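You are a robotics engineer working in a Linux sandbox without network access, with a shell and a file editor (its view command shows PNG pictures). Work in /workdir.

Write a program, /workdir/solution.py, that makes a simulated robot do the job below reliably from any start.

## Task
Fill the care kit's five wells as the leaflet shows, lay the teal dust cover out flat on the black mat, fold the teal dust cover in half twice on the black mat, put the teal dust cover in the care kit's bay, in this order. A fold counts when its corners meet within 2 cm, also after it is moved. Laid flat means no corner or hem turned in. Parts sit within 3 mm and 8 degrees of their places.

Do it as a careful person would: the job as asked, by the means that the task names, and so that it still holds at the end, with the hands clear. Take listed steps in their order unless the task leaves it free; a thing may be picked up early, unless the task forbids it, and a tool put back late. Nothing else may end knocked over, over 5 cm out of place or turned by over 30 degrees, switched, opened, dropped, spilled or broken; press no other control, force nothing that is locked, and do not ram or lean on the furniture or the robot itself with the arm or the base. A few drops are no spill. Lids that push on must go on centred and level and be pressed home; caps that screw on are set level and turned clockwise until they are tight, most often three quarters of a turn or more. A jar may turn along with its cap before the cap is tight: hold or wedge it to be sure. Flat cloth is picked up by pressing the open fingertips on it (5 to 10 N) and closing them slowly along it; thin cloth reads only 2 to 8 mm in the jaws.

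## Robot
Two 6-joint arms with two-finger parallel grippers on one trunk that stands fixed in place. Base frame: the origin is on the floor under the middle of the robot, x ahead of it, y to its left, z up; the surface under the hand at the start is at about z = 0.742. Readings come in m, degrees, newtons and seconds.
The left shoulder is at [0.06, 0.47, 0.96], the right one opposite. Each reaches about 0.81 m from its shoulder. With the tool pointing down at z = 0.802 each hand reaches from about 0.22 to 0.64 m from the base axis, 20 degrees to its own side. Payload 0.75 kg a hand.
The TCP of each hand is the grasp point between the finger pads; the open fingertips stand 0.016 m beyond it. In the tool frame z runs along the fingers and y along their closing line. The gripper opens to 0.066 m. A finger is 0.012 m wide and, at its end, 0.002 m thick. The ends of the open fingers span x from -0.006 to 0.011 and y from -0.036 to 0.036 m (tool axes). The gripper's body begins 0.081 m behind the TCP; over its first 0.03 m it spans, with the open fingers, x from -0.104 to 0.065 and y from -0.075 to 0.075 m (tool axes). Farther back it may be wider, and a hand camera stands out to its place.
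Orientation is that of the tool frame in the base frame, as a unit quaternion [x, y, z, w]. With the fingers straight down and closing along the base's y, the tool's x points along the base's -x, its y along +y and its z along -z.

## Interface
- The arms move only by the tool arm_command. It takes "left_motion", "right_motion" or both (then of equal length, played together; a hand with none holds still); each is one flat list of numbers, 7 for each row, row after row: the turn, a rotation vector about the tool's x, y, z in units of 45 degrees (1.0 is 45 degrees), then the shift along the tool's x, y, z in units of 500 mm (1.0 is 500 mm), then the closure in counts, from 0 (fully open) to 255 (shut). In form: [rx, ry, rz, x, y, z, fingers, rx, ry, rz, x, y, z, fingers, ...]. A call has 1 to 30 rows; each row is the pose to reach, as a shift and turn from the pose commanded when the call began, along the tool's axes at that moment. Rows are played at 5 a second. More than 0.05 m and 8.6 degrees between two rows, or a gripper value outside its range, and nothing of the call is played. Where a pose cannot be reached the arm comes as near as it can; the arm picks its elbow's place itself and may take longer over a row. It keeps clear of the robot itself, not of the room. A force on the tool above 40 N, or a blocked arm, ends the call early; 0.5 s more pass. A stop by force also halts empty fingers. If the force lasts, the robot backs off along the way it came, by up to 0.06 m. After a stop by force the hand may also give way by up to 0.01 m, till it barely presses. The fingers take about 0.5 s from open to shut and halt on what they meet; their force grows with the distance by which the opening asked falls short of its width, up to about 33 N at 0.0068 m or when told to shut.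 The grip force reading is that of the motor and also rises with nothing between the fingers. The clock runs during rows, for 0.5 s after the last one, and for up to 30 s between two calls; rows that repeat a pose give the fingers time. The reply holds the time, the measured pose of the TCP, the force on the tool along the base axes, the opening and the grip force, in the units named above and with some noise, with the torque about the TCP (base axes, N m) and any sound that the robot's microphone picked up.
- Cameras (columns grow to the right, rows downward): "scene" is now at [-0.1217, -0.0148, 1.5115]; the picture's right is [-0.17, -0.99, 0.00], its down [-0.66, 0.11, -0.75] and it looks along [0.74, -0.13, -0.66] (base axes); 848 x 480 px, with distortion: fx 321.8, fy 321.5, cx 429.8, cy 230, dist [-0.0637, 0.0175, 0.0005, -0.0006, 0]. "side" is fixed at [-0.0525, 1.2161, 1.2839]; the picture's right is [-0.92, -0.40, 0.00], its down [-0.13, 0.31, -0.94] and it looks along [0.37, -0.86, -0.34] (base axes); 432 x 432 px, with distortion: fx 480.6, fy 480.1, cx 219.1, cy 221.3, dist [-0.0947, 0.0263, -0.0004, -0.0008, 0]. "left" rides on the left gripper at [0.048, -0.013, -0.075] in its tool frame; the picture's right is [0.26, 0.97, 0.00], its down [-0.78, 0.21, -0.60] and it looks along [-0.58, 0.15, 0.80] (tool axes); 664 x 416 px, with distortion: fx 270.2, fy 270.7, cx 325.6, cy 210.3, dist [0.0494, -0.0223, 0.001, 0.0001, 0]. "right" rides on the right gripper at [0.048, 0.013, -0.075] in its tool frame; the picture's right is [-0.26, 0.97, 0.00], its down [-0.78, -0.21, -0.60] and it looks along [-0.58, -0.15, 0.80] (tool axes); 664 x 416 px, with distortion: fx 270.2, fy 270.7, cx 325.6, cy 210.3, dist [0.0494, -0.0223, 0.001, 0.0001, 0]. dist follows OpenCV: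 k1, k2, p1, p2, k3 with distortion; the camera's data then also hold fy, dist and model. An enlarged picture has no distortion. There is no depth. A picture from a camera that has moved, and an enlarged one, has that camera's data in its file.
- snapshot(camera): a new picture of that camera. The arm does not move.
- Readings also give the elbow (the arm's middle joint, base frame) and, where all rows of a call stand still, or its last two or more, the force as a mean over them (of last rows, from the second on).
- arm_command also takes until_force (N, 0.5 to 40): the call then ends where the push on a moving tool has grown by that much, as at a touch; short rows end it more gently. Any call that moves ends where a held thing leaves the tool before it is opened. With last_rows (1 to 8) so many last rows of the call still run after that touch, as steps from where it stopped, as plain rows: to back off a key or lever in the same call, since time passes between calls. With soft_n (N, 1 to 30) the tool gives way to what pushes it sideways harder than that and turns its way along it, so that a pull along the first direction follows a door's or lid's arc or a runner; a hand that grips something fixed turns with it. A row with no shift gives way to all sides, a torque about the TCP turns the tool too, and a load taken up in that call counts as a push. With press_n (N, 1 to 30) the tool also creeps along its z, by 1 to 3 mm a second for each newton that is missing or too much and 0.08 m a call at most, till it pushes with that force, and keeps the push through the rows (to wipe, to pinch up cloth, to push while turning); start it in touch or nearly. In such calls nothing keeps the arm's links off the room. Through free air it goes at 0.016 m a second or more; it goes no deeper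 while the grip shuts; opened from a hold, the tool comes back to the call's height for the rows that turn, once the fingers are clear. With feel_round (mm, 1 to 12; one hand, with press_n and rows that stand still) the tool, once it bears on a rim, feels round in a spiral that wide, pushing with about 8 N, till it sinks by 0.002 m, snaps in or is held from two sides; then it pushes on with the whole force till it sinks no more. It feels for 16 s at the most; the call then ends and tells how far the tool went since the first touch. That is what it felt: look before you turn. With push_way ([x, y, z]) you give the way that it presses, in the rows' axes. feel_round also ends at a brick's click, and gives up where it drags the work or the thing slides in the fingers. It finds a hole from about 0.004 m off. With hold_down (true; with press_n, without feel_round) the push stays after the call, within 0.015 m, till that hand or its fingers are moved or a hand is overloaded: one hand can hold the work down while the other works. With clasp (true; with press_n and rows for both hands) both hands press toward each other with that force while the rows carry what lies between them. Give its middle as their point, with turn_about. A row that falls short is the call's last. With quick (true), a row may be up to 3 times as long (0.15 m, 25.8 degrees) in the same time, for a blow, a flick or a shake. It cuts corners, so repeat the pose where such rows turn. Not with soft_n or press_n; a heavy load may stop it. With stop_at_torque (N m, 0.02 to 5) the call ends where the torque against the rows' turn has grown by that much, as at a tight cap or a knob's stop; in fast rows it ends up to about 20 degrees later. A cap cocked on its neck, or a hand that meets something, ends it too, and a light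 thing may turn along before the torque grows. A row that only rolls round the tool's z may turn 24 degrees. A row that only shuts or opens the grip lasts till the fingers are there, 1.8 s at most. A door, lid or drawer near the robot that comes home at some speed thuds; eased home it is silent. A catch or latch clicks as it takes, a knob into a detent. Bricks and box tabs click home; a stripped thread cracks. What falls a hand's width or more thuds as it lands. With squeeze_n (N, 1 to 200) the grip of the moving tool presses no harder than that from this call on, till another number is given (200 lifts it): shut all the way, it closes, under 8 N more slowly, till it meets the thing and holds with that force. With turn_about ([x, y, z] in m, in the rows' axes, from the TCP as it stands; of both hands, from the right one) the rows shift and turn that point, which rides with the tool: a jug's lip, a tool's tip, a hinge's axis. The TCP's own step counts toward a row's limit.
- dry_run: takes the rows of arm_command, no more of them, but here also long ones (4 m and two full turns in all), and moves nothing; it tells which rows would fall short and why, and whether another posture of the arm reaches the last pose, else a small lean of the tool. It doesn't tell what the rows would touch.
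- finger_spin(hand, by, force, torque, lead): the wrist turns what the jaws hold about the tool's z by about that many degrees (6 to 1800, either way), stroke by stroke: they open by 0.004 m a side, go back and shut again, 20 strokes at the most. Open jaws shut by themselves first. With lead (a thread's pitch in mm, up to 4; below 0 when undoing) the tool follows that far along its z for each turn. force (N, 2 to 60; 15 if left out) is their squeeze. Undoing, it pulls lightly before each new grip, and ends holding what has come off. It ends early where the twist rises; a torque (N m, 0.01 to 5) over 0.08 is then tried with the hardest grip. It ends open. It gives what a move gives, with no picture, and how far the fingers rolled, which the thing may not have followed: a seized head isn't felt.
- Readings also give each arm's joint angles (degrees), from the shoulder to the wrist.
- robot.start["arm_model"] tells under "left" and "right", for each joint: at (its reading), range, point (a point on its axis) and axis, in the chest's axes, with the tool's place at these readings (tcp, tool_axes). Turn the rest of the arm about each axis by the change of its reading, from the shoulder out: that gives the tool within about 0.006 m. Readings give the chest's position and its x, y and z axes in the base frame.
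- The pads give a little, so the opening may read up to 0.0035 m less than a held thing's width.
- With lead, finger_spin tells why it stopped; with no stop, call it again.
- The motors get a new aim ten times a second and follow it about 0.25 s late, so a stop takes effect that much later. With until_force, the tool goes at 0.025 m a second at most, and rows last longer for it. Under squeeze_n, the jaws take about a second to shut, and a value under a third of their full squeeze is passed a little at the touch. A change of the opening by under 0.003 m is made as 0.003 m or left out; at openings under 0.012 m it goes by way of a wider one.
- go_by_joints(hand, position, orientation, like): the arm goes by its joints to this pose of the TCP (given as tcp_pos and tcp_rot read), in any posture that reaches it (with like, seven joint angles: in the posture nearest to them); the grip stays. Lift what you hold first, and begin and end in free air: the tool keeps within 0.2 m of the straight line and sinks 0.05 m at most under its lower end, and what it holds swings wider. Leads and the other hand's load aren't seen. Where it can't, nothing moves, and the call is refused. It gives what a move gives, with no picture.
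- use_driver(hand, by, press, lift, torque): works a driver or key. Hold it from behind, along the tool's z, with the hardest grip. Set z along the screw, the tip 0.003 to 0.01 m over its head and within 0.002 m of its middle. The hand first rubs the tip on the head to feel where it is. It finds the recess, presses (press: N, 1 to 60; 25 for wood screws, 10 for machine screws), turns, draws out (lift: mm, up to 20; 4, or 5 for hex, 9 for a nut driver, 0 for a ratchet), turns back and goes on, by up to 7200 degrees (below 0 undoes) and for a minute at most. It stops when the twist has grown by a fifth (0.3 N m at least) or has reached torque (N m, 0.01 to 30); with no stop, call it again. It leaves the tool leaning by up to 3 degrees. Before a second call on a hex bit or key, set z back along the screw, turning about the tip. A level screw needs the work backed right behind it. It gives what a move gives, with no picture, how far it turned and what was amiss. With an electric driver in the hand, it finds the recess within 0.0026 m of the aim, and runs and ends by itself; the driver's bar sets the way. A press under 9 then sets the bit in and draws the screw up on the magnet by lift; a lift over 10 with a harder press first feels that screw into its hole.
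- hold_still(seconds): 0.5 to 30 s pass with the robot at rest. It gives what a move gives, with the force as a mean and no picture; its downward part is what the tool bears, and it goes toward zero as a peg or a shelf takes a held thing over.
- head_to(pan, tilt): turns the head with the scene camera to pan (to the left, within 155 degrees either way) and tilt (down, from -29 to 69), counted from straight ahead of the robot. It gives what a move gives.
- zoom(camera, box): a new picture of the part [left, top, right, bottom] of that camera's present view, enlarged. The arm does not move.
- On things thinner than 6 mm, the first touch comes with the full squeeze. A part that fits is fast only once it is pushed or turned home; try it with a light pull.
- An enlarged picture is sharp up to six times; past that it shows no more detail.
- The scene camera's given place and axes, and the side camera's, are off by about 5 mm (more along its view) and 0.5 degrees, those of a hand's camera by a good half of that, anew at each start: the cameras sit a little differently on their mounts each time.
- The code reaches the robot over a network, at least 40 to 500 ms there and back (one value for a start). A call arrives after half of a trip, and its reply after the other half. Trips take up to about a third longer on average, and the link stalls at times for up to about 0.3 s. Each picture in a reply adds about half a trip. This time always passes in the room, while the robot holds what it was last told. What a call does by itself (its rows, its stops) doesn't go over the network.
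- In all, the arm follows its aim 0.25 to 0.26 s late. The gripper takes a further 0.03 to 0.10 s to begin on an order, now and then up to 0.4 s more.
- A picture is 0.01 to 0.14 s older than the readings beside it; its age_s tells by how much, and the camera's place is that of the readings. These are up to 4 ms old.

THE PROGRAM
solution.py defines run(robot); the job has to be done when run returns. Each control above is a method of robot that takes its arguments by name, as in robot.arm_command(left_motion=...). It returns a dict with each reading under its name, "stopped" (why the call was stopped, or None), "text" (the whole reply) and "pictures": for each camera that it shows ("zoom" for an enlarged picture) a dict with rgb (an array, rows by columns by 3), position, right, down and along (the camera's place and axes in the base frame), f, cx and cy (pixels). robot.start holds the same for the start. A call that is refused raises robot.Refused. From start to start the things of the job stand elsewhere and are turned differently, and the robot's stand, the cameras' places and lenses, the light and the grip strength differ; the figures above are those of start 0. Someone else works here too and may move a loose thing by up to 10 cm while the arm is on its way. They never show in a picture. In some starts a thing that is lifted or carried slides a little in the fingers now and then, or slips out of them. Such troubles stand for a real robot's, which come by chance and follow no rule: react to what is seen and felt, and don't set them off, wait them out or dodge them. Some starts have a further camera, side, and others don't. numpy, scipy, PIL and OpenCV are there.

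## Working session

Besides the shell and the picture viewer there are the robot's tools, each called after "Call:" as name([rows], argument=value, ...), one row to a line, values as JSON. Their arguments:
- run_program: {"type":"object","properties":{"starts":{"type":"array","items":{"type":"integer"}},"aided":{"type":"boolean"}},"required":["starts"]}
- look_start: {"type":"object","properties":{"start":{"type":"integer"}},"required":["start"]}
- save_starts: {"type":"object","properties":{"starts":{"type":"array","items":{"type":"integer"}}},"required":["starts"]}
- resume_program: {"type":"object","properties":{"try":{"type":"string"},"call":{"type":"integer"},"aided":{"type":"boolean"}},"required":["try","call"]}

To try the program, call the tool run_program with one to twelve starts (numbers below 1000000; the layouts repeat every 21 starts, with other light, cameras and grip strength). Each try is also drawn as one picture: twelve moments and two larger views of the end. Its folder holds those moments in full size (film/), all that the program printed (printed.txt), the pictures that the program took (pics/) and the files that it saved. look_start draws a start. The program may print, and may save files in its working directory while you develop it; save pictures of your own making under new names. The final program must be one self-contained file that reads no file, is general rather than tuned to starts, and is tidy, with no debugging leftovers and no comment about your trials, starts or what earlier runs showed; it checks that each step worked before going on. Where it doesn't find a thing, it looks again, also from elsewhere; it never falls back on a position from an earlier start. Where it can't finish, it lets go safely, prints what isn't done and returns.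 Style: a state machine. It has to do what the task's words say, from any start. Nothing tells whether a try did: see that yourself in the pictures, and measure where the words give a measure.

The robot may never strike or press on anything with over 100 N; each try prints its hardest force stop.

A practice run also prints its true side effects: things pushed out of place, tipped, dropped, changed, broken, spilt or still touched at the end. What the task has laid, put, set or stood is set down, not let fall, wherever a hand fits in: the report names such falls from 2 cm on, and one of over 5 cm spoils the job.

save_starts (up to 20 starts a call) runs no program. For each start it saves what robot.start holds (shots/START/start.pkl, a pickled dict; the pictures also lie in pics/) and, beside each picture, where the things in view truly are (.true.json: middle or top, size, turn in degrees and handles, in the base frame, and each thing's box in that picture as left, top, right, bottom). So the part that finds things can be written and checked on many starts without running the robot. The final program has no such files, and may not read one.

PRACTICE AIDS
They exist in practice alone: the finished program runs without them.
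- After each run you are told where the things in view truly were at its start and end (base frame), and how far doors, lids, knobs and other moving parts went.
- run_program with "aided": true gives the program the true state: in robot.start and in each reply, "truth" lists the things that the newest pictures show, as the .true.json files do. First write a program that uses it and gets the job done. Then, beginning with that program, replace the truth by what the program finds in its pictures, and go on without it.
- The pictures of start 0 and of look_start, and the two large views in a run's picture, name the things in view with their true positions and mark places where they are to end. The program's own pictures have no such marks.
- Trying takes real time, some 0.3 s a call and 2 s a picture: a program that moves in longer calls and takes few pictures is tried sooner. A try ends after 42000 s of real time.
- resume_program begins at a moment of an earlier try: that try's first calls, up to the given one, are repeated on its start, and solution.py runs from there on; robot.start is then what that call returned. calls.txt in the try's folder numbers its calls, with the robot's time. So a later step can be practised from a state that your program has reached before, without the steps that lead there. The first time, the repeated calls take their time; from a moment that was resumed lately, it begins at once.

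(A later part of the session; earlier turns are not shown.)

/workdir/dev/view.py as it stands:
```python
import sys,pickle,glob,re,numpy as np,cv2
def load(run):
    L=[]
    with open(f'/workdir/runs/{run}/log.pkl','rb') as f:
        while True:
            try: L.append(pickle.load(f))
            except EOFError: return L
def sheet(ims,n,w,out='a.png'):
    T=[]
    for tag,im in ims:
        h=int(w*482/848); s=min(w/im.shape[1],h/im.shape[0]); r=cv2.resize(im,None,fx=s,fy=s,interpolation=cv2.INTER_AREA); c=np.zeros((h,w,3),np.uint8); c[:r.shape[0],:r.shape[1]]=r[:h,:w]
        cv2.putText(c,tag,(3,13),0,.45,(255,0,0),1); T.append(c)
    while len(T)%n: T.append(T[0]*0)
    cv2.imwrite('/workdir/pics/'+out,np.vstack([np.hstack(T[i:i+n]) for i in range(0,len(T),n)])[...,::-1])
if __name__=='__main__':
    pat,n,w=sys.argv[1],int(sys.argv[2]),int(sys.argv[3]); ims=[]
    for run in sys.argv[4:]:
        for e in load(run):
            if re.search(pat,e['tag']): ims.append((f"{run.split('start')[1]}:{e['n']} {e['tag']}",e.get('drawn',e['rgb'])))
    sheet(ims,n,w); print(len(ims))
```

Call:
resume_program(try="012_start3", call=82, aided=true)

```text
start 3: the program ran to its end; ended at 288 s after 58 calls; force stops 0; side effects: none; picture: runs/038_start3/film.png
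truly, at the start (base frame, m): small grease tub middle [0.44, 0.466, 0.764], turned 74.0 degrees; oil dropper bottle middle [0.327, 0.223, 0.789], turned 61.0 degrees; spare tap tube middle [0.359, 0.294, 0.784], turned -77.0 degrees; push grease gun middle [0.532, 0.251, 0.789], turned 36.0 degrees; fuse vial middle [0.407, 0.275, 0.768], turned -98.0 degrees; teal dust cover middle [0.46, -0.152, 0.767], its own corners [[0.502, -0.112, 0.743], [0.579, -0.156, 0.743], [0.43, -0.1, 0.767], [0.304, -0.143, 0.743]], 20% lying open; black mat top [0.48, -0.08, 0.742], turned -90.0 degrees; care kit's bay top [0.515, -0.475, 0.744], turned -90.0 degrees
truly, at the end (base frame, m): small grease tub middle [0.44, 0.466, 0.764], turned 74.0 degrees; oil dropper bottle middle [0.327, 0.223, 0.789], turned 61.0 degrees; spare tap tube middle [0.359, 0.294, 0.784], turned -77.0 degrees; push grease gun middle [0.532, 0.251, 0.789], turned 36.0 degrees; fuse vial middle [0.407, 0.275, 0.768], turned -98.0 degrees; teal dust cover middle [0.417, -0.001, 0.747], its own corners [[0.489, 0.11, 0.748], [0.49, 0.098, 0.743], [0.464, 0.111, 0.755], [0.492, 0.103, 0.747]], 26% lying open; black mat top [0.48, -0.08, 0.742], turned -90.0 degrees; care kit's bay top [0.515, -0.475, 0.744], turned -90.0 degrees; care kit case middle [0.482, -0.475, 0.757], turned -90.0 degrees
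```

```bash
cd /workdir; d=$(ls -d runs/*|tail -1); echo $d; grep -v "off \[" $d/out.txt; cd dev; python3 view.py '.*' 4 490 $(basename $d)
```

```text
runs/038_start3
resumed from (np.float64(0.0027000000000002044), '/workdir/runs/012_start3/ckpt_82.pkl')
SEE flat 84 open 0.97 top 0.758 [[0.596, 0.156, 0.743], [0.296, 0.138, 0.754], [0.334, -0.293, 0.748], [0.636, -0.273, 0.758]] sides [0.301 0.433 0.303 0.431] diag [0.52  0.533] area 0.1341
mid [0.4475 0.1453] [0.4472 0.1453] 0.3082188258293837
mid [ 0.4911 -0.2853] [ 0.4896 -0.2854] 0.32100405432942586
  PINCH left cost 0.30 [0.4483 0.1328] w 0.065 az -85 tilt 0 (1, 1) 0
  PINCH right cost 0.76 [ 0.488  -0.2675] w 0.065 az 95 tilt 0 (1, 1) 0
   [stopped] 87 stopped in row 3 (left hand): the held thing left the tool; the commanded pose is now the measured one
held ['left', 'right'] [0.0101, 0.0028]
hung         n95 t203 top 0.919 rel [[-4, 220, 23], [-10, 214, 36], [-11, -222, 36], [25, -212, 13]] max 441 plan 441 sides [ 16 435  44 432]
fold1        n104 t221 top 0.760 rel [[3, 222, 1], [-11, 216, 1], [-8, -222, 1], [17, -214, 18]] max 444 plan 444 sides [ 15 438  31 437]
== CKPT turn_over 104
SEE strip 105 open 0.53 top 0.760 [[0.481, 0.133, 0.743], [0.467, 0.127, 0.743], [0.47, -0.311, 0.743], [0.495, -0.303, 0.76]] sides [0.015 0.438 0.031 0.437] diag [0.444 0.431] area 0.0707
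strip [array([ 0.3626, -0.3112]), array([0.3527, 0.1273])] [array([ 0.3294, -0.2819]), array([0.3244, 0.0966])] 0.18929657986497114
  PINCH right cost 2.52 [ 0.3434 -0.2817] w 0.050 az -89 tilt 10 (0, 2) 1
held 0.0023
lift         n111 t235 top 0.796 rel [[3, 220, 2], [-11, 216, 1], [-6, -221, 1], [15, -214, 15]] max 441 plan 441 sides [ 15 437  25 434]
over         n113 t239 top 0.908 rel [[4, 126, 2], [-10, 122, 1], [16, -118, 31], [-11, -132, 20]] max 259 plan 258 sides [ 15 243  32 259]
over2        n115 t241 top 0.879 rel [[-14, 79, 2], [-28, 76, 1], [27, -62, 10], [14, -92, 3]] max 173 plan 173 sides [ 14 148  34 173]
down         n116 t244 top 0.778 rel [[-1, 15, 1], [-14, 12, 1], [6, 3, 6], [9, -29, 1]] max 47 plan 47 sides [13 22 33 45]
rough        n121 t254 top 0.776 rel [[-4, 16, 2], [-11, 11, 1], [5, 3, 7], [9, -28, 1]] max 46 plan 46 sides [ 9 19 32 46]
rough        n122 t254 top 0.776 rel [[-4, 16, 2], [-11, 11, 1], [5, 3, 7], [9, -28, 1]] max 46 plan 46 sides [ 9 19 32 46]
== CKPT rehang 122
SEE rough 123 open 0.26 top 0.776 [[0.473, 0.131, 0.744], [0.466, 0.126, 0.743], [0.482, 0.118, 0.749], [0.486, 0.087, 0.743]] sides [0.009 0.019 0.032 0.046] diag [0.017 0.044] area 0.0339
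closed {'left': array([0.3261, 0.0897]), 'right': array([ 0.3351, -0.0559])} [-0.9981 -0.0617]
  PINCH left cost 0.81 [0.3391 0.0905] w 0.050 az -86 tilt 20 (0, 4) 1
  PINCH right cost 1.48 [ 0.3481 -0.0551] w 0.050 az -266 tilt 28 (4, 0) -1
held ['left', 'right'] [0.0035, 0.003]
lift         n131 t270 top 0.814 rel [[4, 12, 3], [-3, 5, 1], [-11, 9, 5], [10, -26, 2]] max 41 plan 41 sides [10 10 41 38]
hung         n134 t275 top 0.932 rel [[-8, 4, 22], [-5, -10, 20], [12, 13, 58], [2, -6, 26]] max 48 plan 29 sides [14 48 39 15]
fold2        n139 t288 top 0.777 rel [[5, 5, 6], [6, -7, 1], [-20, 6, 13], [8, -3, 5]] max 31 plan 29 sides [13 31 30  8]
fold2c       n140 t288 top 0.777 rel [[5, 5, 6], [6, -7, 1], [-20, 6, 13], [8, -3, 5]] max 31 plan 29 sides [13 31 30  8]
== CKPT stow 140
19
```

View /workdir/pics/a.png

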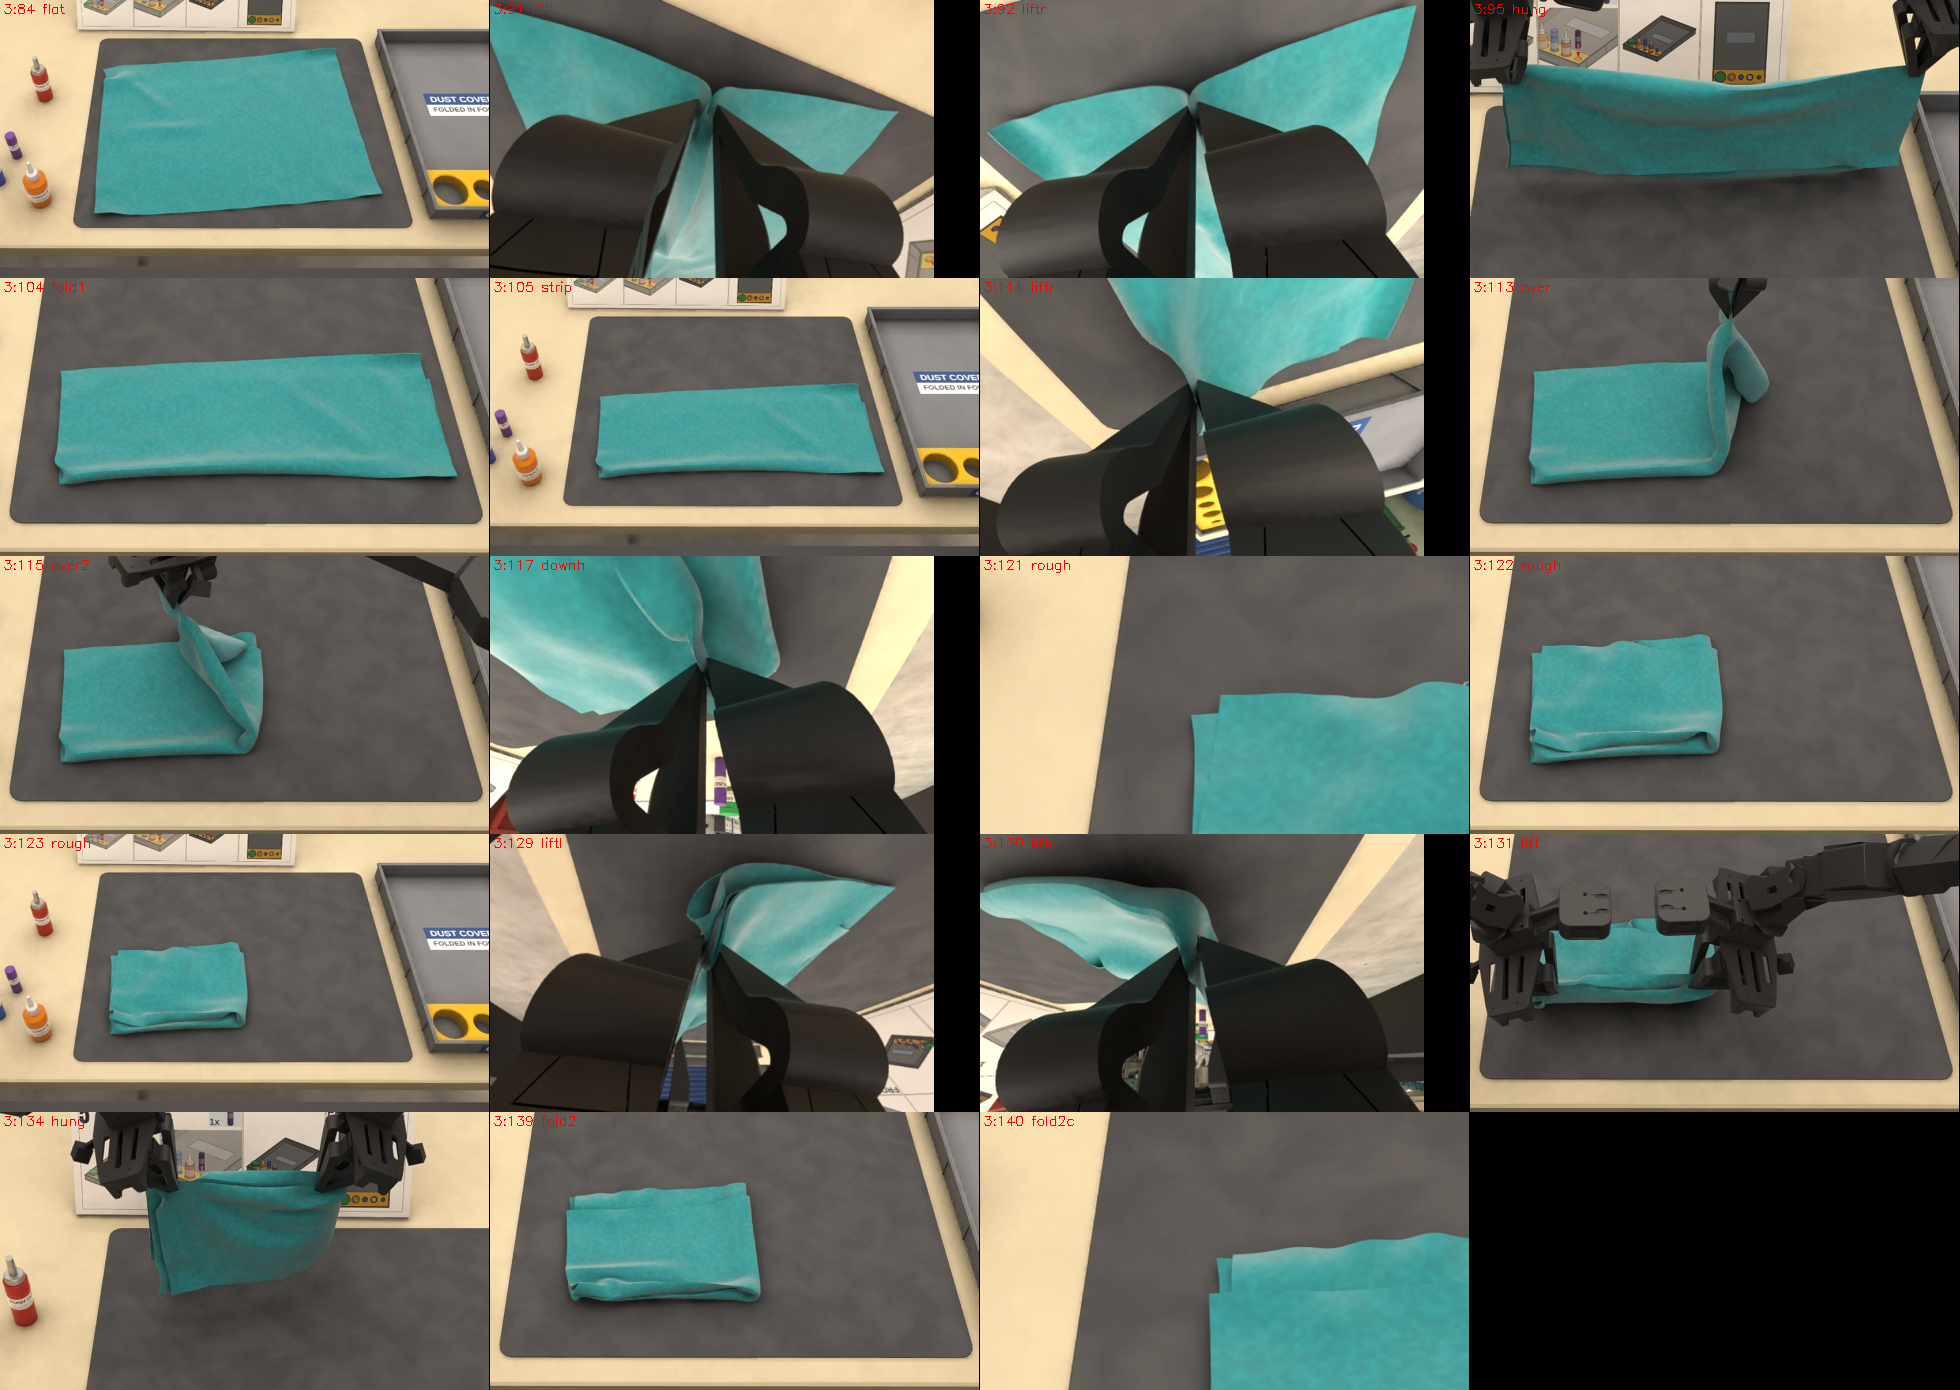

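```bash
cd /workdir/dev; sed -n '1,/def on_table/p' p8_job.py; sed -n '/def next_item/,/def search/p' p8_job.py; cat exp7.py | head -30; cat exp6.py
```

```text
# ---------------------------------------------------------------- the job

class Job:
    def __init__(self, robot):
        self.rig = Rig(robot)
        self.mat = None
        self.blocks = []
        self.holder = None
        self.lays = 0
        self.cloth = None
        self.missed = []
        self.kit, self.leaflet, self.heap_block = None, [], []
        self.places, self.packed, self.tries = {}, set(), collections.Counter()
        self.number = self.move = self.load = self.head_sighting = None

    def rest_pose(self, name):
        arm = self.rig[name]
        bearing = SIDE[name] * 30
        return at(arm.shoulder[:2] + 0.28 * way(bearing), 1.06), attitude(bearing)

    def survey(self):
        rig = self.rig
        for name in HANDS:
            rig.jump(name, rig[name].posture(*self.rest_pose(name)))
        for pan, tilt in ((0, 48), (-15, 44), (15, 44), (0, 56)):
            rig.turn_head(pan, tilt)
            mat = find_mat(rig.look("scene"))
            if mat is None:
                continue
            camera = rig.enlarge(at(mat.outline(0.04), MAT_Z))
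            fitted = fit_head(camera, mat)
            if fitted is not None:
                true, self.mat = fitted
                rig.head_turn, rig.head_shift = camera.axes.T @ true.axes, (true.pos - camera.pos) @ camera.axes
                rig.head = rig.head.placed(true.axes, true.pos)
                return "calibrate"
        raise Trouble("the black mat is not in sight")

    def calibrate(self):
        rig = self.rig
        for name in HANDS:
            arm, cameras = rig[name], []
            for attempt in range(3):
                for q, _ in lookouts(arm, self.mat, 10 if attempt == 0 else 6, attempt):
                    rig.jump(name, q)
                    cameras.append(rig.look(name))
                misfit = fit_arm(arm, self.mat, cameras)
                if misfit < 0.5:
                    break
            else:
                raise Trouble(f"the {name} arm could not be calibrated")
            print(f"{name} arm calibrated to {misfit:.2f} px")
            rig.jump(name, arm.posture(*self.rest_pose(name)))
        return "next_item"

    def resting(self, names):
        """The rest poses of those of these hands that are elsewhere."""
        return {name: self.rest_pose(name) for name in names if length(self.rig[name].pose[0] - self.rest_pose(name)[0]) > 0.04}

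    def park(self, names=HANDS):
        if self.resting(names):
            travel(self.rig, self.resting(names), self.blocks)

    # ------------------------------------------------------------ filling the wells

    def on_table(self, point):
    def next_item(self):
        self.park()
        self.see_table()
        waiting = [k for k in range(len(ITEMS)) if k not in self.packed and self.tries[k] < 7]
        if not waiting:
            self.heap_block = []
            self.blocks = self.around(None) + [self.kit.block]
            return "inspect"
        self.number = waiting[0]
        self.tries[self.number] += 1
        return "plan_item" if self.number in self.places else "search"

    def search(self):
def first(g): return next(iter(g),None)
def shot(job,tag,pts): keep(job,job.rig.enlarge(np.array(pts)),tag); print(tag,corners_txt(job.rig.robot))
def crease1(job,mode):
    rig=job.rig; cloth=job.see_cloth('flat'); nl,fl,fr,nr=cloth.corners(); box=cloth.box()
    across=unit(box[1]-box[0]); along=unit(box[0]-box[3]); plans={}
    for name,near,far in (('left',nl,fl),('right',nr,fr)):
        mid=near+unit(far-near)*CLOTH[0]/2
        out=SIDE[name]*along; st=np.arange(-.04,.04,.001); edge=mid+out*st[cloth.inside(mid+st[:,None]*out)>0].max()
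        if mode[0]=='top': plans[name]=first(pinch_options(rig[name],edge-out*.014,heading(across),.06,(1,1),mode[1],job.blocks))
        else: plans[name]=first(pinch_options(rig[name],edge-out*(mode[1]/2-.007),heading(out),mode[1],(1,0),-1,job.blocks))
    held=pinch(rig,plans,job.blocks); print('held',held)
    if len(held)<2: return False
    apart=length(plans['left'].pose(0,0)[0]-plans['right'].pose(0,0)[0])-.002
    mid=(rig['left'].tip+rig['right'].tip)/2; y=job.mat.centre[1]
    turn=90-heading(along); az={n:plans[n].azimuth+turn for n in HANDS}
    top=.158 if mode[0]=='edge' else .135
    job.carry_pair([(mid[0]-.02,mid[1],MAT_Z+.1,apart),(.36,y,MAT_Z+top+.04,apart)],az,.1)
    rig.wait(.7); shot(job,'hung',[[.36,y-.26,.95],[.36,y+.26,.95],[.36,y,.74]])
    job.carry_pair([(.365,y,MAT_Z+top+.005,apart),(.365+top*.85,y,MAT_Z+.035,apart),(.365+top,y,MAT_Z+.014,apart),(.372+top,y,MAT_Z+.009,apart)],az,.08)
    print('laid',corners_txt(rig.robot))
    let_go(rig,{n:way(0 if mode[0]=='top' else 90*SIDE[n]) for n in HANDS},.05)
    job.park(); job.see_cloth('fold1'); return True
def crease2(job,still):
    rig=job.rig; cloth=job.cloth; box=cloth.box(); along=unit(box[0]-box[3]); c=job.mat.centre
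    name='right' if c[1]<0 else 'left'; arm=rig[name]
    plan=first(pinch_options(arm,box.mean(0),heading(along),.064,(2,2),still,job.blocks))
    held=pinch(rig,{name:plan},job.blocks); print('held',held)
    if not held: return False
    d=np.array([0,-SIDE[name]]); p=np.array([.42,c[1]])-d*.09; top=.19; az=plan.azimuth+90-heading(along)
    carry(rig,{name:[upright(arm,at(arm.tip,MAT_Z+.15),plan.azimuth),upright(arm,at(p,MAT_Z+top+.05),az)]},.1)
def run(robot):
    t0=time.time(); spy,job,rig=quick_setup(robot); job.blocks=dev_blocks(job); job.bay=job.mat.centre+[.035,-.395]
    V=variant('e6'); PARAMS.update(style=['across','perp'][V%2],closing=['rows','shift'][V//2%2]); print(PARAMS)
    try: drive(job,'inspect',spy.t+420)
    except Exception:
        import traceback; print(traceback.format_exc())
    print(time.time()-t0)
```

```bash
cd /workdir; ls dev; wc -l dev/p*.py; cat dev/mk.sh
```

```text
004_start0.pkl
004_start3.pkl
a1.py
a2.py
a3.py
a4.py
a5.py
a6.py
a7.py
b1.py
b10.py
b11.py
b12.py
b13.py
b14.py
b2.py
b3.py
b4.py
b5.py
b6.py
b7.py
b8.py
b9.py
cache
devkit.py
drawc.py
dry.py
edge0.py
exp1.py
exp10.py
exp11.py
exp12.py
exp13.py
exp14.py
exp15.py
exp16.py
exp17.py
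exp18.py
exp19.py
exp2.py
exp20.py
exp21.py
exp22.py
exp3.py
exp4.py
exp5.py
exp6.py
exp7.py
exp8.py
exp9.py
expa.py
kin0.py
lib0.py
mk.sh
mock.py
mock10.py
mock13.py
mock15.py
mock8.py
mock9.py
off.py
old
p1_base.py
p2_arm.py
p3_survey.py
p4_plan.py
p5_items.py
p6_cloth.py
p7_moves.py
p7_pinch.py
p8_job.py
p8b.txt
run10.py
run8.py
run9.py
t.py
view.py
vis0.py
   167 dev/p1_base.py
   324 dev/p2_arm.py
   181 dev/p3_survey.py
   138 dev/p4_plan.py
   238 dev/p5_items.py
   135 dev/p6_cloth.py
   119 dev/p7_moves.py
   166 dev/p7_pinch.py
   589 dev/p8_job.py
  2057 total
#!/bin/sh
cd /workdir/dev; cat p[0-8]*.py devkit.py "$@" > ../solution.py; python3 -m py_compile ../solution.py && echo built
```

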